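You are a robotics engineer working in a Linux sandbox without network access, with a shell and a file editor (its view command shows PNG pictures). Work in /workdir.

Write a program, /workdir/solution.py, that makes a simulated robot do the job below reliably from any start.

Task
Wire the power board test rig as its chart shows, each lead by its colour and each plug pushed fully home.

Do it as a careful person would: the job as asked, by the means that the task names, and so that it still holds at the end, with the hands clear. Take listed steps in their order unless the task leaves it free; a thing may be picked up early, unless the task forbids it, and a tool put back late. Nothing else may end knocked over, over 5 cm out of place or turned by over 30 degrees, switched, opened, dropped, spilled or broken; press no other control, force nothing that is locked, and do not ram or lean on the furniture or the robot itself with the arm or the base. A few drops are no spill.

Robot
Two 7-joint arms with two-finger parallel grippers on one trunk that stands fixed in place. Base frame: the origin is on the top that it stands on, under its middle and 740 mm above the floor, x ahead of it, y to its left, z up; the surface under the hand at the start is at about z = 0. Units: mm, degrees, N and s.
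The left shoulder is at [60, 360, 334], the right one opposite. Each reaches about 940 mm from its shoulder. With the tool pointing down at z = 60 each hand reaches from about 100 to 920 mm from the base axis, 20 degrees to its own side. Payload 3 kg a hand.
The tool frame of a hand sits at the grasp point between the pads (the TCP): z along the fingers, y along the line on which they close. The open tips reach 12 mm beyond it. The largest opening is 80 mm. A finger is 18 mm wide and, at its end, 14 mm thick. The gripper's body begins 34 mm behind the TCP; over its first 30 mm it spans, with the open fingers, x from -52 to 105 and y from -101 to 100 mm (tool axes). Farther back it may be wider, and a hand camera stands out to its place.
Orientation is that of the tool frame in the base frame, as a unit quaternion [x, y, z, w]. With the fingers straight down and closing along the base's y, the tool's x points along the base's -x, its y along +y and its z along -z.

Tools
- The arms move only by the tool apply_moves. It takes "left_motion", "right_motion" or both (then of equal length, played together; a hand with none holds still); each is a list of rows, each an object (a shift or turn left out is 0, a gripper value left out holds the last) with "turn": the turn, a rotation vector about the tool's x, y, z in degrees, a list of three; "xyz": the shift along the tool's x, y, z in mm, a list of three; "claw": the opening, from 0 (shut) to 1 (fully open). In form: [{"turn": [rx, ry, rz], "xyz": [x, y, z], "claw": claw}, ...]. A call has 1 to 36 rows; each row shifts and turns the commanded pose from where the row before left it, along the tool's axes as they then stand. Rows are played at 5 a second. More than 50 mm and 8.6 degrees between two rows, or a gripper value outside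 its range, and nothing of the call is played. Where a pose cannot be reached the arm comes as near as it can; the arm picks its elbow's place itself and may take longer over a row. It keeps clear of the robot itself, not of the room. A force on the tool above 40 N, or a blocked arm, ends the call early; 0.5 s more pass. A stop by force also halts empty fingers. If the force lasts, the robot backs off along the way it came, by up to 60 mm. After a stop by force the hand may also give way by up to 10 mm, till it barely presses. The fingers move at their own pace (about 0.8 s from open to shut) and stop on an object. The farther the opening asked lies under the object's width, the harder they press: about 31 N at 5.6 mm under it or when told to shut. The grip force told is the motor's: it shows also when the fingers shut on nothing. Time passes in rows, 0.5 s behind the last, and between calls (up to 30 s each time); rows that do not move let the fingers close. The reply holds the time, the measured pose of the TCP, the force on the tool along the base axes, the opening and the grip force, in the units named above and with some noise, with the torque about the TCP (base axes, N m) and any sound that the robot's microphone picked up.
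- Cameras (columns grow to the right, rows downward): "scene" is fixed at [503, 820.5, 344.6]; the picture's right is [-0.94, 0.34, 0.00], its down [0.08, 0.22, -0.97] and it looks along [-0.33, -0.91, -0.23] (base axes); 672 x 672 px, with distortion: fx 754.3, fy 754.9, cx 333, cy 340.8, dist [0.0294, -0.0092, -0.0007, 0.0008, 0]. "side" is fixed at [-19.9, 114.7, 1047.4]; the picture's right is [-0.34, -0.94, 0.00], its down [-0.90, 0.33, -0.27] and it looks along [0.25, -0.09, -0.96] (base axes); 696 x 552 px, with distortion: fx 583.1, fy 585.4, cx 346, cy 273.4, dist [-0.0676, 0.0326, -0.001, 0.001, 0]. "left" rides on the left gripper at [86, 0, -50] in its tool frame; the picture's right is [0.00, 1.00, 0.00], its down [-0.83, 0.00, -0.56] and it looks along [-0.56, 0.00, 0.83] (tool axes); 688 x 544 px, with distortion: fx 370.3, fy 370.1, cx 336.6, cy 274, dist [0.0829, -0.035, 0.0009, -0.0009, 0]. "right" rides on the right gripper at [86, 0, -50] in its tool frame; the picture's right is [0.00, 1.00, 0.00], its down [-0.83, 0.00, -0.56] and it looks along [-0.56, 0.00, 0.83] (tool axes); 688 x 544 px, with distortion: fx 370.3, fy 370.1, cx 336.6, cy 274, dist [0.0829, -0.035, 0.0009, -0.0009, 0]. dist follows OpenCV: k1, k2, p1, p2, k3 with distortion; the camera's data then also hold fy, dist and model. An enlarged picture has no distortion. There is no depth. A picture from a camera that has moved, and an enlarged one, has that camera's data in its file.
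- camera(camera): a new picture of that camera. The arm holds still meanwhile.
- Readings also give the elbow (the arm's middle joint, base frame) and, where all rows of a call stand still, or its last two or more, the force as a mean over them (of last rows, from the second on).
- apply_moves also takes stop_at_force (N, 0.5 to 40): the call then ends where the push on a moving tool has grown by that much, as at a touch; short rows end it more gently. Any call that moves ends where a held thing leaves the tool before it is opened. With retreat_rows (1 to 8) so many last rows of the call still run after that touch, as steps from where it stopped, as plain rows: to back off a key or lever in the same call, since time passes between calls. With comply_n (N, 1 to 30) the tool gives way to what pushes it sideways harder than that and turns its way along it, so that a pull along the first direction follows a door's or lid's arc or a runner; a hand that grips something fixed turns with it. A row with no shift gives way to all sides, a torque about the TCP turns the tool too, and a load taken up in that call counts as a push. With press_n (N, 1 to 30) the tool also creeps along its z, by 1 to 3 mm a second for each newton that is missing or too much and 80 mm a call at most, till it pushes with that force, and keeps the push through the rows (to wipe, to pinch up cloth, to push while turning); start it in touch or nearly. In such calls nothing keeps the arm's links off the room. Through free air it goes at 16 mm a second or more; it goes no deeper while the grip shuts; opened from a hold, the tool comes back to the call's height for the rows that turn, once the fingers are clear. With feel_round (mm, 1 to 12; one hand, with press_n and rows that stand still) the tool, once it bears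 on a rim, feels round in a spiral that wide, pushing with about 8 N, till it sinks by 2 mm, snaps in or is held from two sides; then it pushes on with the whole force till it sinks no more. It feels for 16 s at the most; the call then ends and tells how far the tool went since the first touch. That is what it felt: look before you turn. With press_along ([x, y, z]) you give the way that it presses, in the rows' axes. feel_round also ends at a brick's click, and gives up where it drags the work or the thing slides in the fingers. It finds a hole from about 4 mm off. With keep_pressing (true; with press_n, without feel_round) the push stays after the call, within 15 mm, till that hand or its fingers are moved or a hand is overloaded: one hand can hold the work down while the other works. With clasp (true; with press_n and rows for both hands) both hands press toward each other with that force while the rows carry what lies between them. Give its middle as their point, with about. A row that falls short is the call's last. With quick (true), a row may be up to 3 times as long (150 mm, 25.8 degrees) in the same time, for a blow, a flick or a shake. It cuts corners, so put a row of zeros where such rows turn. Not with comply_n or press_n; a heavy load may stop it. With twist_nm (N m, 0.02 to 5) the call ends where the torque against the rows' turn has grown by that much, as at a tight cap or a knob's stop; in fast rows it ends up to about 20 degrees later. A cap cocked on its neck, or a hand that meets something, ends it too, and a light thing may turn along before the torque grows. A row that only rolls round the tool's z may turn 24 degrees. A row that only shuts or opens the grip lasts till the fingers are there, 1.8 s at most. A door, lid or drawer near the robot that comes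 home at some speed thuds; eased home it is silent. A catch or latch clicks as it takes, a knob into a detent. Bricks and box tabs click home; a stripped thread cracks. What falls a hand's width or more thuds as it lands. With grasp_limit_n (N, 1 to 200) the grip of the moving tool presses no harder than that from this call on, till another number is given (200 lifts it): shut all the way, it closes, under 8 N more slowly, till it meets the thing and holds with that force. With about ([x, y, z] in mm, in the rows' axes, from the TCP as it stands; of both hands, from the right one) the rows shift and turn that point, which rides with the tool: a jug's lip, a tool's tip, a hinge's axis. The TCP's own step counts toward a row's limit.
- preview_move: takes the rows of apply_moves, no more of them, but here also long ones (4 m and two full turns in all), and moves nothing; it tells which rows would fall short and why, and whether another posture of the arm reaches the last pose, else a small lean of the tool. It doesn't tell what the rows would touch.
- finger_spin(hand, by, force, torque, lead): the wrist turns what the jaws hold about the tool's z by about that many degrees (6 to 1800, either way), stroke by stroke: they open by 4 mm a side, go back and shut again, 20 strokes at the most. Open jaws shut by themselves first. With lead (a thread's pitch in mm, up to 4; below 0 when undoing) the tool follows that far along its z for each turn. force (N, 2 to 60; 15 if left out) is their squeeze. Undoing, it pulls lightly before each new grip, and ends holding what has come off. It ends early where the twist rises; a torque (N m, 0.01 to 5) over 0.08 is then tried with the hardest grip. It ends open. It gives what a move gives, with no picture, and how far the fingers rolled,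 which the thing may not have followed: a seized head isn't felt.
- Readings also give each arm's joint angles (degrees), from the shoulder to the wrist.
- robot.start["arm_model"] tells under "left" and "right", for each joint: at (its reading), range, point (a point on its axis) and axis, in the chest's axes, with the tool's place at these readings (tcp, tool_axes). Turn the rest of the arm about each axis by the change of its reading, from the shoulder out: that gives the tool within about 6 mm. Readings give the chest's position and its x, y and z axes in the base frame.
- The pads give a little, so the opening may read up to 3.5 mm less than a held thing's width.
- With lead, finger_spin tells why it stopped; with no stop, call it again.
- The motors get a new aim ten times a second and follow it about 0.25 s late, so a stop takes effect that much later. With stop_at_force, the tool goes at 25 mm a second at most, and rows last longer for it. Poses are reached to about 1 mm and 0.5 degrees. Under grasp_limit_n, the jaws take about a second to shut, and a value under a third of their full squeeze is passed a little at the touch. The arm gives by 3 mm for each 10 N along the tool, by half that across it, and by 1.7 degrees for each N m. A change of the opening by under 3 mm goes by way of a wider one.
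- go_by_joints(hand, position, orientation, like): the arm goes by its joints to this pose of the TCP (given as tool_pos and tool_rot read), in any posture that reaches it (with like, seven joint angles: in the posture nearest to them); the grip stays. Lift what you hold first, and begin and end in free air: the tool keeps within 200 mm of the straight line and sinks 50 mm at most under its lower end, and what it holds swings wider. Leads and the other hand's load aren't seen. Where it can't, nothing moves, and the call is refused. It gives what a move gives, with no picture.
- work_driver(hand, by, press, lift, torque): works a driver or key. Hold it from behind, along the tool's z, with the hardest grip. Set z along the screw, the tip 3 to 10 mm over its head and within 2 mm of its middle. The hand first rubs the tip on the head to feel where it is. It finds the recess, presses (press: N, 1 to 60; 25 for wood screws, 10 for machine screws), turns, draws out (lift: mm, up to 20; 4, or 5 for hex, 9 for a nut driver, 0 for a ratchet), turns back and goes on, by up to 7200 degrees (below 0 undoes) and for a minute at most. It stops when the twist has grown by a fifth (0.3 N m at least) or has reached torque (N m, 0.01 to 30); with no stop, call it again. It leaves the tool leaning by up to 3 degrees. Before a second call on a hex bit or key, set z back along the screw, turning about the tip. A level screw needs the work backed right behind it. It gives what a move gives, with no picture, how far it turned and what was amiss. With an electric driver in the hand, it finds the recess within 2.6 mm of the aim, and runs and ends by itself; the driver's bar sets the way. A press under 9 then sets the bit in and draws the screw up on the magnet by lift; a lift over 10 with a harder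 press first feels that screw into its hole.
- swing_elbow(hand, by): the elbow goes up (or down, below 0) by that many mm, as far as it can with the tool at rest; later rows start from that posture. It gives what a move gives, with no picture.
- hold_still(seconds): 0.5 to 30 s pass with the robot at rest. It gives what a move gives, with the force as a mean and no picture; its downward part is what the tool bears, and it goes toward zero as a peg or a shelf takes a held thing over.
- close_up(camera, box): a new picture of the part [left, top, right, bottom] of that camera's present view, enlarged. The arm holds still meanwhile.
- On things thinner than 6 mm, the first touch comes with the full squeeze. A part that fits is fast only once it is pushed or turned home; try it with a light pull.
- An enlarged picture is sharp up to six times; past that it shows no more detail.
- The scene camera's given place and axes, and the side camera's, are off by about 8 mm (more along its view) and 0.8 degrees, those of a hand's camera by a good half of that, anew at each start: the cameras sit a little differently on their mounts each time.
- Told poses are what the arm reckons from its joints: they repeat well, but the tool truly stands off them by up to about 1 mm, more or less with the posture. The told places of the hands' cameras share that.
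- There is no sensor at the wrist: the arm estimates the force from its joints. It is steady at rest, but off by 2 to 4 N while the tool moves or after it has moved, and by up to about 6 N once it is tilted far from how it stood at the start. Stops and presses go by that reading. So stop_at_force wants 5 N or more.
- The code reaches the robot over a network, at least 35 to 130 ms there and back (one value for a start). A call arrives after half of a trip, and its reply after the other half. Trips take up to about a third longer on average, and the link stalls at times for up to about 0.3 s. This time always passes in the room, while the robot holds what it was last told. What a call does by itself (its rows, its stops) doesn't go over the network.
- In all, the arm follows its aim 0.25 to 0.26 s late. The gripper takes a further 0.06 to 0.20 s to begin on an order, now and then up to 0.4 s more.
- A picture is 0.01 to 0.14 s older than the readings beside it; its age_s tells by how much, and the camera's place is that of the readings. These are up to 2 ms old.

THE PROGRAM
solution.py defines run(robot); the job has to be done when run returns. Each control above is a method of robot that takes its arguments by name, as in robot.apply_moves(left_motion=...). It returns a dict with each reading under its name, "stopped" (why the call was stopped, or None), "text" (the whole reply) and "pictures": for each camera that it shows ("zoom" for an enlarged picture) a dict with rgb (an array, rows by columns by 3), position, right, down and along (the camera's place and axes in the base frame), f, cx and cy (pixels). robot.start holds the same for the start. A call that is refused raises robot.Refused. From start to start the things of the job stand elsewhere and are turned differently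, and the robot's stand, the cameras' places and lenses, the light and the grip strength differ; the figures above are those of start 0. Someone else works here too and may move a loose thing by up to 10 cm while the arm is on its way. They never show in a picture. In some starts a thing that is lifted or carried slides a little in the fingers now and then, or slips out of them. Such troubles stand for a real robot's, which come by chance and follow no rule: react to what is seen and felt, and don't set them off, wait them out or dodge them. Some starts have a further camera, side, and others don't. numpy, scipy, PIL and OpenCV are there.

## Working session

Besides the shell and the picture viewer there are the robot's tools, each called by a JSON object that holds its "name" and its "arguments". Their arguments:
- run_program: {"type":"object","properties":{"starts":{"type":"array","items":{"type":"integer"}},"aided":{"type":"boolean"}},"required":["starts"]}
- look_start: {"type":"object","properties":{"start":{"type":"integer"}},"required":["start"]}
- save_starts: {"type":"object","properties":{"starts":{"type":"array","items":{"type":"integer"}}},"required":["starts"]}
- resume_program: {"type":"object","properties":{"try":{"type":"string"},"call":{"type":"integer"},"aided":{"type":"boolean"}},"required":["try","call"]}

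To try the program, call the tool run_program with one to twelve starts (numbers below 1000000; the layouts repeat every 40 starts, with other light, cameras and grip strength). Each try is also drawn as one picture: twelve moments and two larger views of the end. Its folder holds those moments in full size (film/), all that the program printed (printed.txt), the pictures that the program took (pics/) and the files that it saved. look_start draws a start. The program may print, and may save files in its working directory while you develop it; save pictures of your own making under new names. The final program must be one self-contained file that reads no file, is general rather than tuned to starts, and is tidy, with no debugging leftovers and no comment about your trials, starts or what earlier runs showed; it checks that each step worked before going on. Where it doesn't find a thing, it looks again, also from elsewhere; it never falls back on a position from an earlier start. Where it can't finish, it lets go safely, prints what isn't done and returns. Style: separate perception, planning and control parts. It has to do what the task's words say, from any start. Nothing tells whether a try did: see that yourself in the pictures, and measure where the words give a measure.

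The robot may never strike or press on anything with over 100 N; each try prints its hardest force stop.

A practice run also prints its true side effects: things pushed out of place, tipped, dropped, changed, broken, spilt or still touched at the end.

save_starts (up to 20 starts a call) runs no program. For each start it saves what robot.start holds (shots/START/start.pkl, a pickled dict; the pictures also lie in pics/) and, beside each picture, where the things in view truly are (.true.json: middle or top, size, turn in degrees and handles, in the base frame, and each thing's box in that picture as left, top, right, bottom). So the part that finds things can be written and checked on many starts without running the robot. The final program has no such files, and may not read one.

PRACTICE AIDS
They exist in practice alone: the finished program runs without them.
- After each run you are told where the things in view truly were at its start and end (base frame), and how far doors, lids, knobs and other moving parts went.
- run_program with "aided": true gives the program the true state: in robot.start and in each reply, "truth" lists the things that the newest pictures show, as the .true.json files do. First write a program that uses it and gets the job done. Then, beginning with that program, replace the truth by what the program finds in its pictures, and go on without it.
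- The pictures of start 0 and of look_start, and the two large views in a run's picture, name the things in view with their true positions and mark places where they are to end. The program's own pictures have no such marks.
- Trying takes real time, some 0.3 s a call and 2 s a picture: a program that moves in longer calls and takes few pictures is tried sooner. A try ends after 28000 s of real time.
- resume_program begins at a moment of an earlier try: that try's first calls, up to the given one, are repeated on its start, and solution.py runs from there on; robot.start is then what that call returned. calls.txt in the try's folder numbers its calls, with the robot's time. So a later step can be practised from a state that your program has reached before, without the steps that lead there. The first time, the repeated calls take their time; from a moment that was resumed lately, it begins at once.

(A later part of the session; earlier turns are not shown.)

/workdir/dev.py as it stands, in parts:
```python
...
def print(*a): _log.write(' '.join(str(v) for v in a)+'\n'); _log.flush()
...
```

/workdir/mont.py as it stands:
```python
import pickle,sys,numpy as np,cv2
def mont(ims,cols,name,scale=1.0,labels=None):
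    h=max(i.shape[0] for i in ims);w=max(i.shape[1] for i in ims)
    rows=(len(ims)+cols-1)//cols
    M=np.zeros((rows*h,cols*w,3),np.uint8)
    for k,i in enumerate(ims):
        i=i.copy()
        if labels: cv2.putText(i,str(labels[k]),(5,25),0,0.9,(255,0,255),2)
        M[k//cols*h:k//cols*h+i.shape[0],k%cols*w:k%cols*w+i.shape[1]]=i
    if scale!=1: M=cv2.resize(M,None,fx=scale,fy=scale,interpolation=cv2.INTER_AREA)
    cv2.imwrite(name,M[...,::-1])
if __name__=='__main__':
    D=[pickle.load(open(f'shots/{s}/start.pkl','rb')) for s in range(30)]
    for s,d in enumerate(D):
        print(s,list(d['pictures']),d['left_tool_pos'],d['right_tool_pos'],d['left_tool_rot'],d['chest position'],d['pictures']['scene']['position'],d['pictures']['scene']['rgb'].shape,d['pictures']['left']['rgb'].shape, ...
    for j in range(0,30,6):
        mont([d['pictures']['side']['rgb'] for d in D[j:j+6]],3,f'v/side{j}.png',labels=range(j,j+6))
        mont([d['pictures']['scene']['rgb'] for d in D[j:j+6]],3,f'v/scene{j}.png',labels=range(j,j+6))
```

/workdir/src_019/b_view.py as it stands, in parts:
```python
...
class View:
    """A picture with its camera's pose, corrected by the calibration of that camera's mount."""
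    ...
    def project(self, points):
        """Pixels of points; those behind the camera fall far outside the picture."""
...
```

{"name": "resume_program", "arguments": {"try": "024_start10", "call": 530}}

```text
start 10: the program ran to its end; ended at 1070 s after 5 calls; force stops 2, the hardest at 40 N; side effects: blue test lead is still touched; green test lead is still touched; picture: runs/026_start10/film.png
truly, at the start (base frame, mm): red test lead middle [176.0, -60.0, 4.0]; red banana plug middle [181.0, 89.0, 6.0], turned 5.0 degrees; red banana plug middle [157.0, -210.0, 6.0], turned -12.0 degrees; yellow test lead middle [235.0, -50.0, 2.0]; yellow banana plug middle [229.0, 102.0, 6.0], turned -2.0 degrees; yellow banana plug middle [242.0, -202.0, 6.0], turned -3.0 degrees; black test lead middle [299.0, -86.0, 2.0]; black banana plug middle [296.0, 120.0, 6.0], turned -2.0 degrees; black banana plug middle [301.0, -293.0, 6.0], turned -2.0 degrees; blue test lead middle [180.0, -161.0, 2.0]; blue banana plug middle [147.0, -12.0, 6.0], turned 11.0 degrees; blue banana plug middle [205.0, -310.0, 6.0], turned 5.0 degrees; green test lead middle [259.0, -183.0, 2.0]; green banana plug middle [265.0, -31.0, 6.0], turned -7.0 degrees; green banana plug middle [254.0, -335.0, 6.0], turned -7.0 degrees; wiring chart middle [587.0, -121.0, 133.0], turned -92.0 degrees
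truly, at the end (base frame, mm): red test lead middle [326.0, 63.0, 116.0]; red banana plug middle [358.0, 132.0, 49.0], turned 180.0 degrees; red banana plug middle [358.0, 10.0, 49.0], turned 46.0 degrees; yellow test lead middle [343.0, -46.0, 75.0]; yellow banana plug middle [358.0, -34.0, 49.0], turned 135.0 degrees; yellow banana plug middle [358.0, -105.0, 52.0], turned 0.0 degrees; black test lead middle [363.0, -47.0, 79.0]; black banana plug middle [358.0, 88.0, 49.0], turned -174.0 degrees; black banana plug middle [358.0, -143.0, 50.0], turned 11.0 degrees; blue test lead middle [269.0, -256.0, 70.0]; blue banana plug middle [196.0, -155.0, 7.0], turned -39.0 degrees; blue banana plug middle [358.0, -290.0, 49.0], turned 1.0 degrees; green test lead middle [344.0, -282.0, 129.0]; green banana plug middle [358.0, -334.0, 50.0], turned 131.0 degrees; green banana plug middle [358.0, -219.0, 49.0], turned 2.0 degrees; wiring chart middle [587.0, -121.0, 133.0], turned -92.0 degrees
left [ 285.3 -290.4   86.6]
```

```bash
cd /workdir && ls runs/025_start20 runs/026_start10; rm -f v/a.png; python3 - <<'E'
import pickle,os
from mont import mont
ims=[];L=[]
for d in ('025_start20','026_start10'):
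    for n in ('h','scene','side'):
        f=f'runs/{d}/{n}.pkl'
        if os.path.exists(f): ims.append(list(pickle.load(open(f,'rb'))['pictures'].values())[0]['rgb']); L.append(d+n)
mont(ims,3,'v/a.png',labels=L)
E
```

```text
runs/025_start20:
calls.txt
film
film.png
h.pkl
pics
printed.txt
scene.pkl
side.pkl
solution.py

runs/026_start10:
calls.txt
film
film.png
h.pkl
pics
printed.txt
scene.pkl
side.pkl
solution.py
```

View /workdir/v/a.png

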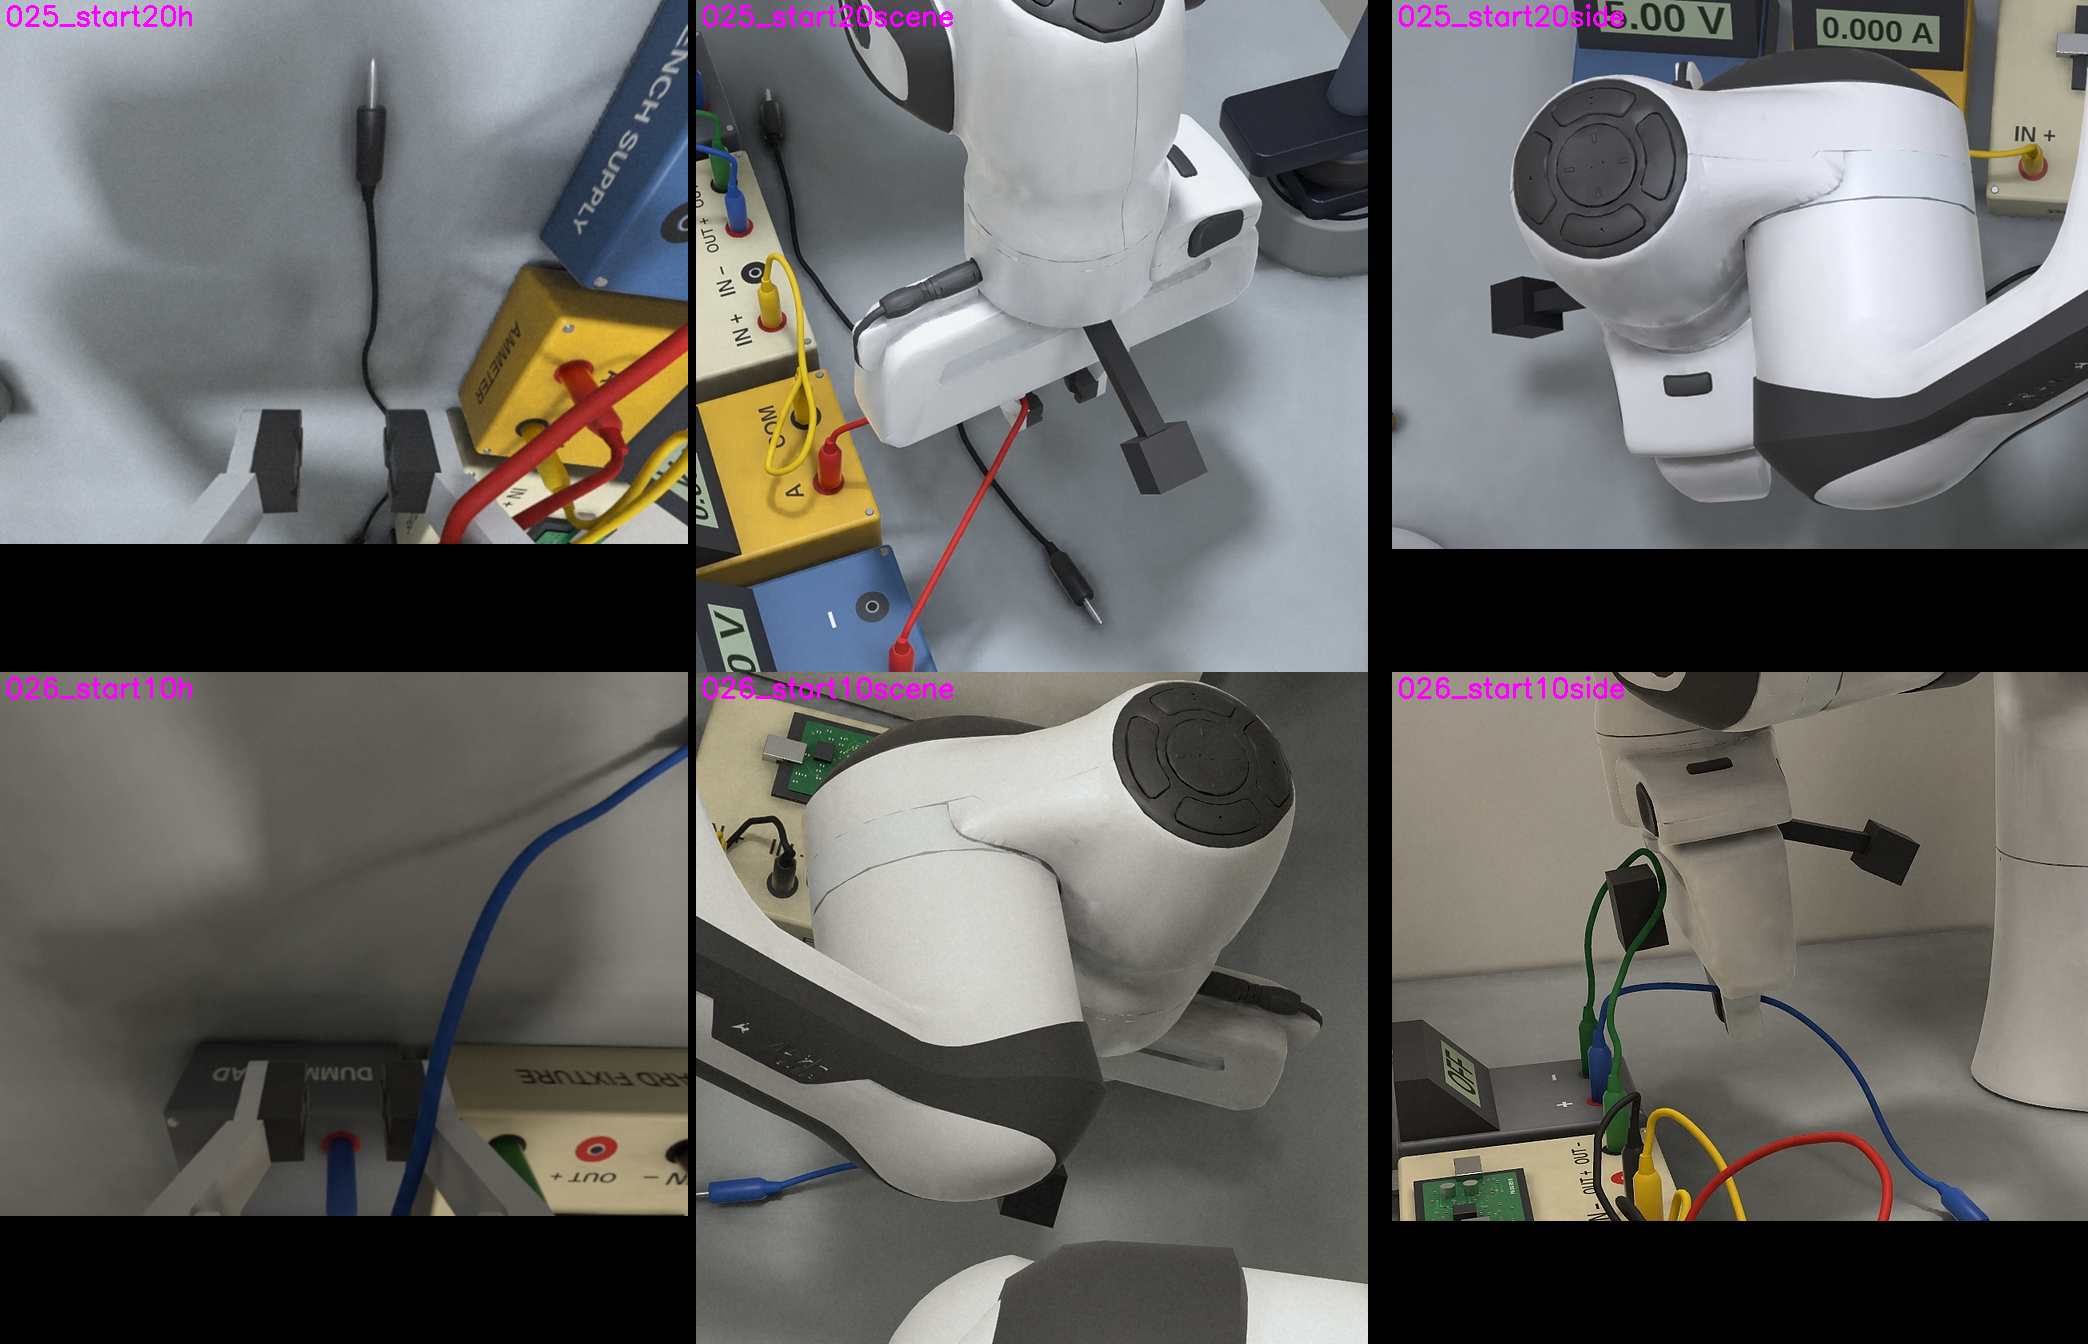

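```bash
cd /workdir && g(){ awk -v s=" s $2 " '/^DO/{on=index($0,s)>0} on' runs/024_start$1/log.txt | grep -B4 -A7 '^insert' | sed 's/  */ /g; s/q \[[^]]*\]//' | cut -c1-190 | tail -${3:-12}; }; echo 1; g 1 0; echo 2; g 2 6; echo 10; g 10 4; echo 11; g 11 3; cat tr.py
```

```text
1
 #305 apply r 34 [342.3, 183.4, 82.8]  F [-1.6, -0.7, 0.2] w 10.9 t 627.6
 #306 apply r 2 {'grasp_limit_n': 200.0} [342.3, 183.3, 82.7]  F [-1.1, -0.8, 0.3] w 10.5 t 628.5
 #307 apply r 10 {'stop_at_force': 18.0} [366.3, 182.2, 98.2]  F [0.2, -0.9, 2.6] w 10.5 t 631.4
 #308 apply r 3 {'press_n': 20, 'feel_round': 6} [366.5, 182.6, 73.3]  F [0.1, -0.5, 3.3] w 10.5 snap stopped in row 3 (right hand): it sank and bears again, or is held from two sides; the c
insert [ 0.6 -0.8 -5.8] True
 #309 apply r 1 [366.5, 182.6, 73.2]  F [1.0, -1.6, 1.3] w 16.7 t 637.3
 #310 apply r 3 {'stop_at_force': 18.0} [358.8, 183.7, 70.8]  F [0.9, -2.9, 1.1] w 16.7 t 638.5
 #311 apply r 2 {'grasp_limit_n': 200.0} [358.8, 183.4, 70.9]  F [1.0, -4.2, 0.4] w 10.5 t 639.6
 #312 apply r 11 {'stop_at_force': 24} [359.0, 183.4, 70.8]  F [1.0, -2.5, 2.3] w 10.5 stopped in row 8 (right hand): the force on the tool changed by as much as was asked; the t 641.9
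push [0.1 0. 0.3] 10.5 False
CHECKPOINT 312 [0, 3, 4, 6, 7, 8, 9] t 641.9 cpu 21
 #313 apply l 1 [490.2, 329.6, 540.4]  F [1.9, 1.7, -0.3] w 19.7 t 642.6
2
 #411 apply r 34 [290.9, -81.9, 81.7]  F [-3.6, 1.5, -1.4] w 11.2 t 828.0
 #412 apply r 2 {'grasp_limit_n': 200.0} [290.6, -81.8, 81.3]  F [-3.2, 1.3, 0.8] w 10.8 t 828.9
 #413 apply r 10 {'stop_at_force': 18.0} [315.1, -81.9, 93.9]  F [-1.3, 0.5, -0.6] w 10.8 t 831.7
 #414 apply r 3 {'press_n': 20, 'feel_round': 6} [312.5, -80.9, 72.3]  F [-3.4, -0.4, 1.2] w 10.8 stopped in row 3 (right hand): it sank and bears again, or is held from two sides; the com t
insert [-2. 0.8 -2.7] False
 #415 apply r 1 [312.5, -80.9, 72.4]  F [-1.7, -0.2, 0.4] w 15.6 t 838.2
 #416 apply r 2 {'stop_at_force': 18.0} [307.2, -82.4, 69.9]  F [0.1, 1.2, -1.0] w 15.8 t 839.2
 #417 apply r 2 {'grasp_limit_n': 200.0} [307.2, -81.6, 70.0]  F [0.2, 1.4, -1.8] w 11.0 t 840.4
 #418 apply r 11 {'stop_at_force': 24} [307.5, -81.2, 63.3]  F [0.1, -0.5, 1.2] w 10.8 snap stopped in row 11 (right hand): the force on the tool changed by as much as was asked; the t 843.3
push [ 0.5 0.5 -6.7] 10.8 True
CHECKPOINT 418 [1, 3, 4, 5, 6, 7, 9] t 843.3 cpu 32
 #419 apply l 1 [489.7, 329.8, 539.8]  F [-0.6, 0.8, 0.5] w 19.8 t 844.0
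10
 #318 apply l 34 [342.7, -104.9, 80.8]  F [-3.6, -0.2, -0.5] w 10.8 t 641.7
 #319 apply l 2 {'grasp_limit_n': 200.0} [342.7, -104.9, 80.7]  F [-2.4, -0.3, 0.4] w 10.5 t 642.7
 #320 apply l 10 {'stop_at_force': 18.0} [366.4, -104.5, 94.8]  F [1.1, -0.9, -0.8] w 10.5 t 645.4
 #321 apply l 3 {'press_n': 20, 'feel_round': 6} [366.0, -105.2, 76.5]  F [-2.3, 2.4, -0.1] w 10.5 stopped in row 3 (left hand): it sank and bears again, or is held from two sides; the comm 
insert [ 0.5 -0.2 1.3] False
 #322 apply l 1 [366.4, -105.2, 76.6]  F [-0.1, 0.5, -0.1] w 16.4 t 649.7
 #323 apply l 3 {'stop_at_force': 18.0} [357.0, -105.1, 70.0]  F [0.9, -0.4, -0.5] w 16.4 t 651.0
 #324 apply l 2 {'grasp_limit_n': 200.0} [356.9, -105.2, 70.0]  F [0.8, 0.1, -0.5] w 10.8 t 652.1
 #325 apply l 12 {'stop_at_force': 24} [357.7, -105.8, 68.4]  F [-0.1, 1.2, 1.7] w 10.8 stopped in row 10 (left hand): the force on the tool changed by as much as was asked; the t 654.7
push [ 0.4 -0.8 -0.9] 10.8 False
 #326 apply r 1 [490.2, -330.0, 540.0]  F [0.3, 0.3, 0.5] w 19.6 t 655.4
 #327 go_by r 0 [490.2, -330.0, 540.0]  F [0.2, 0.2, 0.6] w 19.6 t 656.2
11
 #400 apply r 34 [343.9, 65.8, 83.4]  F [-2.1, 2.9, 1.4] w 11.0 t 790.8
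 #401 apply r 2 {'grasp_limit_n': 200.0} [343.6, 65.8, 83.3]  F [-0.6, 2.4, 0.6] w 10.7 t 791.8
 #402 apply r 10 {'stop_at_force': 18.0} [366.4, 66.0, 97.5]  F [-0.3, 1.9, 0.5] w 10.7 t 794.5
 #403 apply r 3 {'press_n': 20, 'feel_round': 6} [367.0, 65.9, 73.2]  F [0.5, 2.8, 2.2] w 10.7 snap stopped in row 3 (right hand): it sank and bears again, or is held from two sides; the com
insert [ 0.5 -0.4 -5.4] True
 #404 apply r 1 [367.0, 65.9, 73.1]  F [0.7, 3.6, 0.4] w 16.5 t 800.3
 #405 apply r 3 {'stop_at_force': 18.0} [359.2, 66.4, 70.4]  F [0.4, 2.1, 0.7] w 16.5 t 801.5
 #406 apply r 2 {'grasp_limit_n': 200.0} [359.2, 66.5, 70.7]  F [0.1, 2.5, 0.8] w 10.7 t 802.8
 #407 apply r 12 {'stop_at_force': 24} [359.2, 66.4, 70.7]  F [0.8, 3.3, 2.1] w 10.7 stopped in row 7 (right hand): the force on the tool changed by as much as was asked; the t 804.8
push [0.9 0. 0.6] 10.7 False
CHECKPOINT 407 [0, 1, 2, 3, 5, 6, 7, 8, 9] t 804.8 cpu 22
 #408 apply l 1 [489.6, 329.9, 539.4]  F [-0.3, -1.8, 1.3] w 20.0 t 805.5
import sys,glob,pickle,re,numpy as np
d,c,a,b=sys.argv[1],sys.argv[2],int(sys.argv[3]),int(sys.argv[4]); last=None
for n in sorted(int(re.findall(r'p(\d+)\.pkl',f)[0]) for f in glob.glob(f'runs/{d}/p*.pkl')):
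    if a<=n<=b:
        T=pickle.load(open(f'runs/{d}/p{n}.pkl','rb')).get('truth',[]); T=T if isinstance(T,list) else T['things']
        s=sorted(([int(v) for v in t['centre']],t['tilt']) for t in T if t['name']==c+' banana plug')
        if s!=last and s: print(n,*s)
        last=s
```

```bash
cd /workdir && cat > zh.py <<'E'
import sys,glob,pickle,re,numpy as np
for d in sorted(sum([glob.glob(a) for a in sys.argv[1:]],[])):
    H={}
    for n in sorted(int(re.findall(r'p(\d+)\.pkl',f)[0]) for f in glob.glob(f'{d}/p*.pkl')):
        T=pickle.load(open(f'{d}/p{n}.pkl','rb')).get('truth',[]); T=T if isinstance(T,list) else T['things']
        for t in T:
            if 'banana' in t['name'] and 46<t['centre'][2]<66 and (abs(t['tilt'])<20 or abs(t['tilt'])>160 or 1):
                H.setdefault((t['name'].split()[0],int(round(t['centre'][1]/12))),[]).append((n,t['centre'][2],t['tilt']))
    for k,h in H.items():
        if max(z for _,z,_ in h)>50.4:
            out=[];last=None
            for n,z,t in h:
                if last is None or abs(z-last)>0.35: out.append((n,z,t)); last=z
            print(d[5:],k[0],k[1]*12,out[:8])
E
python3 zh.py 'runs/024_*' 'runs/023_*'; python3 - <<'E'
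import pickle
T=pickle.load(open('/workdir/runs/024_start11/p553.pkl','rb')) if 0 else None
import glob
f=sorted(glob.glob('/workdir/runs/024_start11/p5??.pkl'))[-2]; print(f); print([t for t in pickle.load(open(f,'rb'))['truth'] if 'banana' in t['name']][:2])
E
```

```text
023_start8 green -240 [(174, 51.0, 1)]
024_start1 yellow 12 [(134, 49.0, 1), (352, 51.0, 1)]
024_start1 red 180 [(318, 49.0, 1), (520, 50.0, 1), (580, 51.0, 1), (700, 52.0, 1)]
024_start10 yellow -108 [(331, 52.0, 1)]
024_start10 green 180 [(720, 62.0, 26)]
024_start11 yellow 72 [(421, 52.0, 1)]
024_start15 black -36 [(958, 56.0, 11)]
024_start2 blue -84 [(431, 52.0, 1)]
/workdir/runs/024_start11/p550.pkl
[{'name': 'red banana plug', 'centre': [358.0, 232.0, 49.0], 'size': [11.0, 11.0, 46.0], 'yaw': 90.0, 'tilt': 1, 'foot_top_z': [26.0, 72.0]}, {'name': 'red banana plug', 'centre': [358.0, 110.0, 49.0], 'size': [11.0, 11.0, 46.0], 'yaw': -1.0, 'tilt': 0, 'foot_top_z': [26.0, 72.0]}]
```

```bash
cd /workdir && cat > cl.py <<'E'
from load import *
import re
from mont import mont
def cases(pat):
    for d in sorted(glob.glob(pat)):
        for n in sorted(int(re.findall(r'c(\d+)\.pkl',f)[0]) for f in glob.glob(f'{d}/c*.pkl')):
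            vs,s=pickle.load(open(f'{d}/c{n}.pkl','rb')); v=View.__new__(View); vars(v).update(vs)
            T=pickle.load(open(f'{d}/p{n-1}.pkl','rb')).get('truth',[])
            T=[t for t in T if 'banana' in t['name'] and np.linalg.norm(np.array(t['centre'])[:2]-s[:2])<6]
            yield d[5:],n,v,s,(T[0]['centre'][2] if T else None),(T[0]['name'].split()[0] if T else None)
if __name__=='__main__':
    C=list(cases('runs/02[34]_*')); print(len(C),Counter(c[4] for c in C))
    sel=[c for c in C if c[4] and c[4]>=51]
    sel+= [c for c in C if c[4]==49 and c[0]=='024_start1'][:5]+[c for c in C if c[4]==50][:18-len(sel)-5]
    ims=[]
    for d,n,v,s,z,c in sel:
        u=v.project(s+10*UP).astype(int); ims.append(np.pad(v.image,((200,200),(200,200),(0,0)))[u[1]+50:u[1]+350,u[0]+90:u[0]+310].astype(np.uint8)[::-1,::-1].copy())
    mont(ims,6,'v/a.png',labels=[f'{c[0][9:]} {c[1]} z{c[4]}' for c in sel])
E
rm -f v/a.png; python3 cl.py
```

```text
149 Counter({49.0: 109, 50.0: 20, None: 13, 52.0: 5, 51.0: 2})
```

View /workdir/v/a.png

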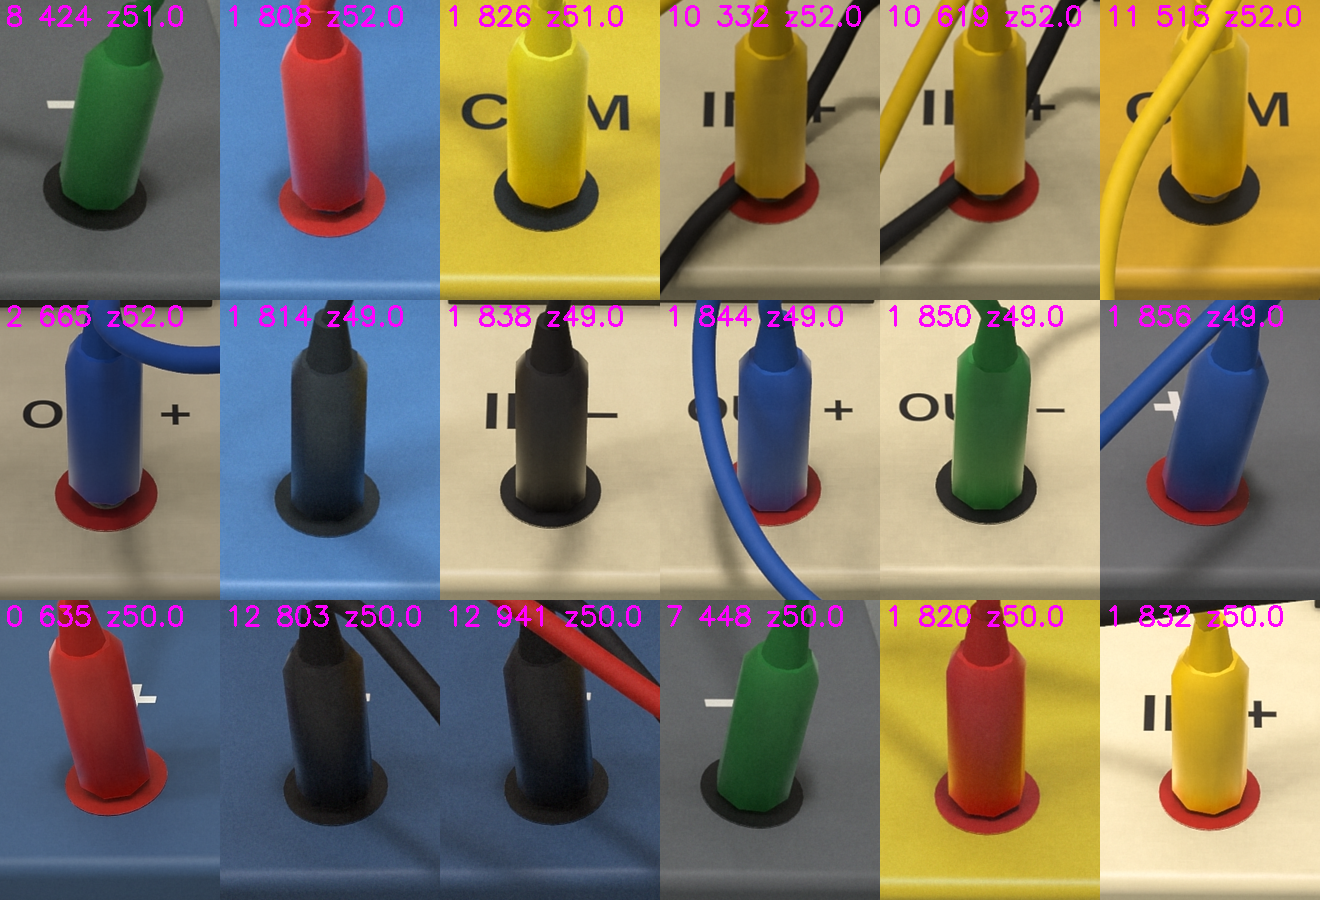

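```bash
cd /workdir && cat > sn.py <<'E'
import sys,glob,re
for d in sorted(sum([glob.glob(a) for a in sys.argv[1:]],[])):
    do='';seat='';out=[];n0=0
    try: L=open(d+'/log.txt').read().split('\n')
    except: continue
    nd=0
    for i,l in enumerate(L):
        if l.startswith('DO'): do=' '.join(l.split()[1:5])+' s'+re.search(r' s (\w+)',l).group(1); nd+=1; pre=seat
        if l.startswith('CHECKPOINT'): seat=re.search(r'\[.*\]',l).group(0).replace(', ','')
        if "'stop_at_force': 10}" in l and 'stopped' in l:
            n=int(l.split()[0][1:]); F=re.search(r'F (\[.*?\])',l).group(1); p=re.search(r'\} (\[.*?\])',l).group(1)
            if n>n0+2: print(d[5:],do,pre,'|',n,p,F)
            else: print('      again',n,p,F)
            n0=n
        if l.startswith('HEARD'): print(d[5:],do,'   ',l)
E
python3 sn.py 'runs/02[0-4]_*' | cut -c1-150
```

```text
023_start0 424 black plug right s1 [0234579] | 452 [351.5, 187.0, 85.4] [-3.8, 1.2, -3.9]
023_start12 650 red plug right s2 [013456789] | 680 [357.1, 110.2, 95.8] [0.5, 0.1, -3.4]
      again 682 [323.1, 110.2, 88.5] [-0.5, -0.1, 1.5]
023_start12 703 red plug right s2 [013456789] | 732 [356.9, 110.1, 94.8] [0.1, -0.7, 1.4]
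      again 734 [323.1, 111.6, 220.8] [3.7, 6.2, -3.7]
      again 736 [289.6, 114.9, 219.5] [7.2, 10.2, -8.5]
      again 738 [260.8, 118.2, 216.3] [10.6, 13.9, -11.5]
023_start12 703 red plug right s2     HEARD 741 pop, thud
023_start7 333 blue plug left s8 [01234579] | 358 [359.3, -188.8, 98.7] [-2.3, -0.5, -1.4]
024_start1 172 blue drag left sNone [3479] | 186 [299.6, -109.2, 128.0] [1.5, 1.0, -4.3]
024_start10 500 blue plug left s8 [01234579] | 528 [354.3, -289.6, 98.6] [-1.5, -1.0, -5.6]
      again 530 [319.7, -289.9, 106.4] [-0.7, -1.1, -6.9]
      again 532 [285.1, -289.7, 99.3] [2.2, 0.3, -6.7]
      again 534 [254.2, -288.4, 85.5] [3.8, -1.3, -5.3]
024_start10 500 blue plug left s8     HEARD 536 pop
024_start10 683 green unplug left s7     HEARD 689 pop
024_start10 683 green unplug left s7 [012345678] | 695 [287.2, -195.8, 117.0] [5.8, -3.5, -4.4]
      again 697 [287.1, -195.5, 117.4] [6.7, -3.5, -5.2]
      again 699 [284.9, -196.1, 114.9] [6.0, -4.0, -5.0]
      again 701 [284.9, -195.8, 114.5] [5.8, -4.5, -4.3]
024_start10 683 green unplug left s7 [012345678] | 709 [309.4, -188.7, 146.7] [5.5, -4.6, -8.4]
      again 711 [311.7, -188.3, 149.0] [6.7, -5.0, -9.8]
      again 713 [313.5, -189.1, 151.0] [6.8, -4.6, -10.4]
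      again 715 [311.1, -188.8, 150.2] [5.6, -4.5, -7.3]
024_start10 683 green unplug left s7     HEARD 717 pop, pop
024_start10 722 green drag right sNone     HEARD 723 thud, thud
024_start11 102 red drag right sNone [15] | 118 [284.2, 66.8, 86.4] [1.6, 2.7, -4.4]
      again 120 [250.1, 67.5, 79.5] [-0.4, 2.2, -4.9]
      again 122 [216.5, 67.2, 68.7] [2.6, 2.9, -5.7]
024_start11 381 yellow plug right s3 [01256789] | 411 [358.1, 66.8, 91.8] [1.0, 3.2, -1.8]
      again 413 [323.2, 66.2, 131.9] [0.7, 2.1, -0.6]
      again 415 [289.7, 65.5, 148.5] [5.2, 2.4, -6.0]
      again 417 [276.4, 63.6, 141.1] [7.2, 1.7, -7.6]
024_start15 620 black unplug right s1     HEARD 626 pop
024_start15 757 black plug left s5 [012346789] | 783 [357.6, -142.6, 132.5] [0.2, 0.7, -3.1]
      again 785 [323.2, -142.3, 166.3] [-0.3, 0.2, -2.8]
      again 787 [292.0, -139.6, 154.7] [5.3, 0.4, -7.2]
      again 789 [279.3, -137.4, 144.9] [6.9, 0.9, -6.3]
024_start15 757 black plug left s5     HEARD 791 pop, thud
024_start15 882 black unplug left s1     HEARD 887 pop
024_start15 1106 black rake left sNone     HEARD 1122 thud
024_start2 393 blue plug right s6 [134579] | 422 [306.9, -82.0, 93.9] [-0.6, 1.7, -5.9]
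      again 424 [276.3, -78.9, 87.0] [6.7, 3.4, -8.3]
      again 426 [270.6, -78.5, 89.1] [9.2, 4.0, -8.4]
      again 428 [252.6, -77.9, 95.4] [7.9, 2.6, -5.8]
024_start2 393 blue plug right s6     HEARD 430 thud
024_start20 333 black drag right sNone [02346789] | 349 [257.4, 144.0, 127.1] [4.3, 1.5, -1.6]
      again 351 [249.3, 142.4, 120.5] [8.6, 1.9, -2.4]
      again 353 [247.0, 141.6, 117.3] [7.9, 3.8, -2.5]
      again 355 [245.0, 141.7, 114.5] [7.5, 2.5, -1.5]
024_start20 333 black drag right sNone     HEARD 357 pop, pop
024_start20 333 black drag right sNone     HEARD 359 thud
024_start4 145 blue drag left sNone [15] | 161 [214.5, -110.3, 151.2] [0.6, 0.0, -5.4]
      again 163 [180.2, -109.8, 142.5] [2.4, -0.8, -7.2]
      again 165 [147.6, -109.2, 132.8] [2.5, 0.6, -5.2]
024_start4 236 blue plug right s6     HEARD 259 pop
024_start4 812 green unplug left s7     HEARD 818 pop
```

{"name": "resume_program", "arguments": {"try": "024_start11", "call": 411}}

```text
start 11: the program ran to its end; ended at 810 s after 5 calls; force stops 0; side effects: yellow test lead is still touched; picture: runs/027_start11/film.png
truly, at the start (base frame, mm): red test lead middle [175.0, 169.0, 2.0]; red banana plug middle [222.0, 314.0, 6.0], turned -23.0 degrees; red banana plug middle [128.0, 25.0, 6.0], turned -23.0 degrees; yellow test lead middle [239.0, 37.0, 4.0]; yellow banana plug middle [244.0, 187.0, 6.0], turned -6.0 degrees; yellow banana plug middle [191.0, -103.0, 9.0], turned -150.0 degrees; black test lead middle [293.0, -17.0, 2.0]; black banana plug middle [279.0, 190.0, 6.0], turned 1.0 degrees; black banana plug middle [307.0, -223.0, 6.0], turned 1.0 degrees; blue test lead middle [191.0, -103.0, 2.0]; blue banana plug middle [221.0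, 46.0, 6.0], turned -16.0 degrees; blue banana plug middle [163.0, -253.0, 6.0], turned -16.0 degrees; green test lead middle [248.0, -62.0, 3.0]; green banana plug middle [265.0, 87.0, 6.0], turned -44.0 degrees; green banana plug middle [252.0, -214.0, 6.0], turned -9.0 degrees; wiring chart middle [593.0, -6.0, 133.0], turned -92.0 degrees
truly, at the end (base frame, mm): red test lead middle [335.0, 180.0, 116.0]; red banana plug middle [358.0, 232.0, 49.0], turned 90.0 degrees; red banana plug middle [358.0, 110.0, 49.0], turned -1.0 degrees; yellow test lead middle [334.0, -36.0, 77.0]; yellow banana plug middle [358.0, 66.0, 50.0], turned 178.0 degrees; yellow banana plug middle [298.0, -163.0, 14.0], turned -34.0 degrees; black test lead middle [335.0, 81.0, 59.0]; black banana plug middle [358.0, 188.0, 50.0], turned -173.0 degrees; black banana plug middle [358.0, -43.0, 50.0], turned 34.0 degrees; blue test lead middle [318.0, -140.0, 105.0]; blue banana plug middle [358.0, -81.0, 49.0], turned -180.0 degrees; blue banana plug middle [358.0, -190.0, 49.0], turned 46.0 degrees; green test lead middle [335.0, -162.0, 68.0]; green banana plug middle [358.0, -119.0, 49.0], turned 133.0 degrees; green banana plug middle [358.0, -234.0, 49.0], turned 0.0 degrees; wiring chart middle [593.0, -6.0, 133.0], turned -92.0 degrees
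right [357.9  67.1  91.8]
```

{"name": "resume_program", "arguments": {"try": "024_start2", "call": 422}}

```text
start 2: the program ran to its end; ended at 848 s after 5 calls; force stops 1, the hardest at 40 N; side effects: blue test lead is still touched; picture: runs/028_start2/film.png
truly, at the start (base frame, mm): red test lead middle [46.0, 53.0, 2.0]; red banana plug middle [-6.0, 195.0, 6.0], turned 17.0 degrees; red banana plug middle [93.0, -91.0, 9.0], turned 159.0 degrees; yellow test lead middle [120.0, -13.0, 2.0]; yellow banana plug middle [150.0, 136.0, 6.0], turned -12.0 degrees; yellow banana plug middle [85.0, -160.0, 6.0], turned -15.0 degrees; black test lead middle [245.0, 15.0, 2.0]; black banana plug middle [233.0, 222.0, 6.0], turned 1.0 degrees; black banana plug middle [257.0, -192.0, 6.0], turned 1.0 degrees; blue test lead middle [128.0, -76.0, 3.0]; blue banana plug middle [89.0, 71.0, 6.0], turned 5.0 degrees; blue banana plug middle [165.0, -223.0, 6.0], turned 11.0 degrees; green test lead middle [207.0, -158.0, 2.0]; green banana plug middle [214.0, -7.0, 6.0], turned -8.0 degrees; green banana plug middle [200.0, -310.0, 6.0], turned -8.0 degrees; wiring chart middle [545.0, 37.0, 133.0], turned -91.0 degrees
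truly, at the end (base frame, mm): red test lead middle [47.0, 54.0, 2.0]; red banana plug middle [-6.0, 195.0, 6.0], turned 15.0 degrees; red banana plug middle [117.0, -81.0, 6.0], turned 29.0 degrees; yellow test lead middle [290.0, -1.0, 81.0]; yellow banana plug middle [308.0, 66.0, 49.0], turned -179.0 degrees; yellow banana plug middle [308.0, -5.0, 49.0], turned 46.0 degrees; black test lead middle [290.0, 70.0, 65.0]; black banana plug middle [308.0, 188.0, 49.0], turned -179.0 degrees; black banana plug middle [308.0, -43.0, 50.0], turned 0.0 degrees; blue test lead middle [300.0, -80.0, 74.0]; blue banana plug middle [308.0, -81.0, 49.0], turned -138.0 degrees; blue banana plug middle [276.0, -141.0, 7.0], turned 9.0 degrees; green test lead middle [331.0, -172.0, 120.0]; green banana plug middle [308.0, -119.0, 49.0], turned 179.0 degrees; green banana plug middle [308.0, -234.0, 49.0], turned -90.0 degrees; wiring chart middle [545.0, 37.0, 133.0], turned -91.0 degrees
right [307.  -81.9  94.2]
```

{"name": "resume_program", "arguments": {"try": "024_start4", "call": 161}}

```text
start 4: the program ran to its end; ended at 304 s after 5 calls; force stops 0; side effects: black test lead is still touched; picture: runs/029_start4/film.png
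truly, at the start (base frame, mm): red test lead middle [69.0, -50.0, 2.0]; red banana plug middle [49.0, 100.0, 6.0], turned 3.0 degrees; red banana plug middle [90.0, -201.0, 6.0], turned 2.0 degrees; yellow test lead middle [133.0, 13.0, 2.0]; yellow banana plug middle [157.0, 163.0, 6.0], turned -14.0 degrees; yellow banana plug middle [109.0, -137.0, 6.0], turned -14.0 degrees; black test lead middle [211.0, -8.0, 3.0]; black banana plug middle [220.0, 194.0, 6.0], turned -20.0 degrees; black banana plug middle [238.0, -211.0, 6.0], turned 1.0 degrees; blue test lead middle [184.0, -166.0, 2.0]; blue banana plug middle [172.0, -15.0, 6.0], turned -1.0 degrees; blue banana plug middle [195.0, -318.0, 6.0], turned -1.0 degrees; green test lead middle [216.0, -92.0, 2.0]; green banana plug middle [241.0, 57.0, 6.0], turned -21.0 degrees; green banana plug middle [203.0, -244.0, 6.0], turned -11.0 degrees; wiring chart middle [551.0, -36.0, 133.0], turned -90.0 degrees
truly, at the end (base frame, mm): red test lead middle [69.0, -50.0, 2.0]; red banana plug middle [49.0, 100.0, 6.0], turned 3.0 degrees; red banana plug middle [90.0, -201.0, 6.0], turned 2.0 degrees; yellow test lead middle [133.0, 13.0, 2.0]; yellow banana plug middle [157.0, 163.0, 6.0], turned -14.0 degrees; yellow banana plug middle [109.0, -137.0, 6.0], turned -14.0 degrees; black test lead middle [292.0, 8.0, 146.0]; black banana plug middle [308.0, 137.0, 50.0], turned -179.0 degrees; black banana plug middle [308.0, -92.0, 49.0], turned 42.0 degrees; blue test lead middle [226.0, -39.0, 4.0]; blue banana plug middle [145.0, 54.0, 6.0], turned 72.0 degrees; blue banana plug middle [188.0, -172.0, 6.0], turned -34.0 degrees; green test lead middle [246.0, -58.0, 2.0]; green banana plug middle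 [239.0, 94.0, 6.0], turned -4.0 degrees; green banana plug middle [235.0, -208.0, 6.0], turned -17.0 degrees; wiring chart middle [551.0, -36.0, 133.0], turned -90.0 degrees
left [ 214.6 -110.5  151.3]
```

{"name": "resume_program", "arguments": {"try": "024_start11", "call": 118}}

```text
start 11: the program ran to its end; ended at 213 s after 5 calls; force stops 0; side effects: black test lead is still touched; picture: runs/030_start11/film.png
truly, at the start (base frame, mm): red test lead middle [175.0, 169.0, 2.0]; red banana plug middle [222.0, 314.0, 6.0], turned -23.0 degrees; red banana plug middle [128.0, 25.0, 6.0], turned -23.0 degrees; yellow test lead middle [239.0, 37.0, 4.0]; yellow banana plug middle [244.0, 187.0, 6.0], turned -6.0 degrees; yellow banana plug middle [191.0, -103.0, 9.0], turned -150.0 degrees; black test lead middle [293.0, -17.0, 2.0]; black banana plug middle [279.0, 190.0, 6.0], turned 1.0 degrees; black banana plug middle [307.0, -223.0, 6.0], turned 1.0 degrees; blue test lead middle [191.0, -103.0, 2.0]; blue banana plug middle [221.0, 46.0, 6.0], turned -16.0 degrees; blue banana plug middle [163.0, -253.0, 6.0], turned -16.0 degrees; green test lead middle [248.0, -62.0, 3.0]; green banana plug middle [265.0, 87.0, 6.0], turned -44.0 degrees; green banana plug middle [252.0, -214.0, 6.0], turned -9.0 degrees; wiring chart middle [593.0, -6.0, 133.0], turned -92.0 degrees
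truly, at the end (base frame, mm): red test lead middle [266.0, 86.0, 5.0]; red banana plug middle [256.0, 219.0, 6.0], turned 19.0 degrees; red banana plug middle [162.0, 12.0, 6.0], turned -176.0 degrees; yellow test lead middle [239.0, 37.0, 4.0]; yellow banana plug middle [244.0, 187.0, 6.0], turned -3.0 degrees; yellow banana plug middle [191.0, -103.0, 9.0], turned -142.0 degrees; black test lead middle [347.0, 64.0, 148.0]; black banana plug middle [358.0, 187.0, 49.0], turned -178.0 degrees; black banana plug middle [358.0, -42.0, 49.0], turned 44.0 degrees; blue test lead middle [191.0, -103.0, 2.0]; blue banana plug middle [221.0, 46.0, 6.0], turned -9.0 degrees; blue banana plug middle [163.0, -253.0, 6.0], turned -16.0 degrees; green test lead middle [247.0, -62.0, 3.0]; green banana plug middle [258.0, 89.0, 6.0], turned -23.0 degrees; green banana plug middle [252.0, -213.0, 6.0], turned -11.0 degrees; wiring chart middle [593.0, -6.0, 133.0], turned -92.0 degrees
right [284.1  66.9  86.5]
```

```bash
cd /workdir; cat > sp.py <<'E'
import pickle,os,sys,glob,cv2
from mont import mont
ims=[];L=[]
for d in sys.argv[1:]:
    d=glob.glob(f'runs/{d}_*')[0]
    for n in ('h','scene','side'):
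        f=f'{d}/{n}.pkl'
        if os.path.exists(f):
            im=list(pickle.load(open(f,'rb'))['pictures'].values())[0]['rgb']; ims.append(cv2.resize(im,None,fx=0.7,fy=0.7,interpolation=cv2.INTER_AREA)); L.append(d[5:]+n)
mont(ims,4,'v/a.png',labels=L)
E
rm -f v/a.png; python3 sp.py 027 028 029 030
```

```text
(no output)
```

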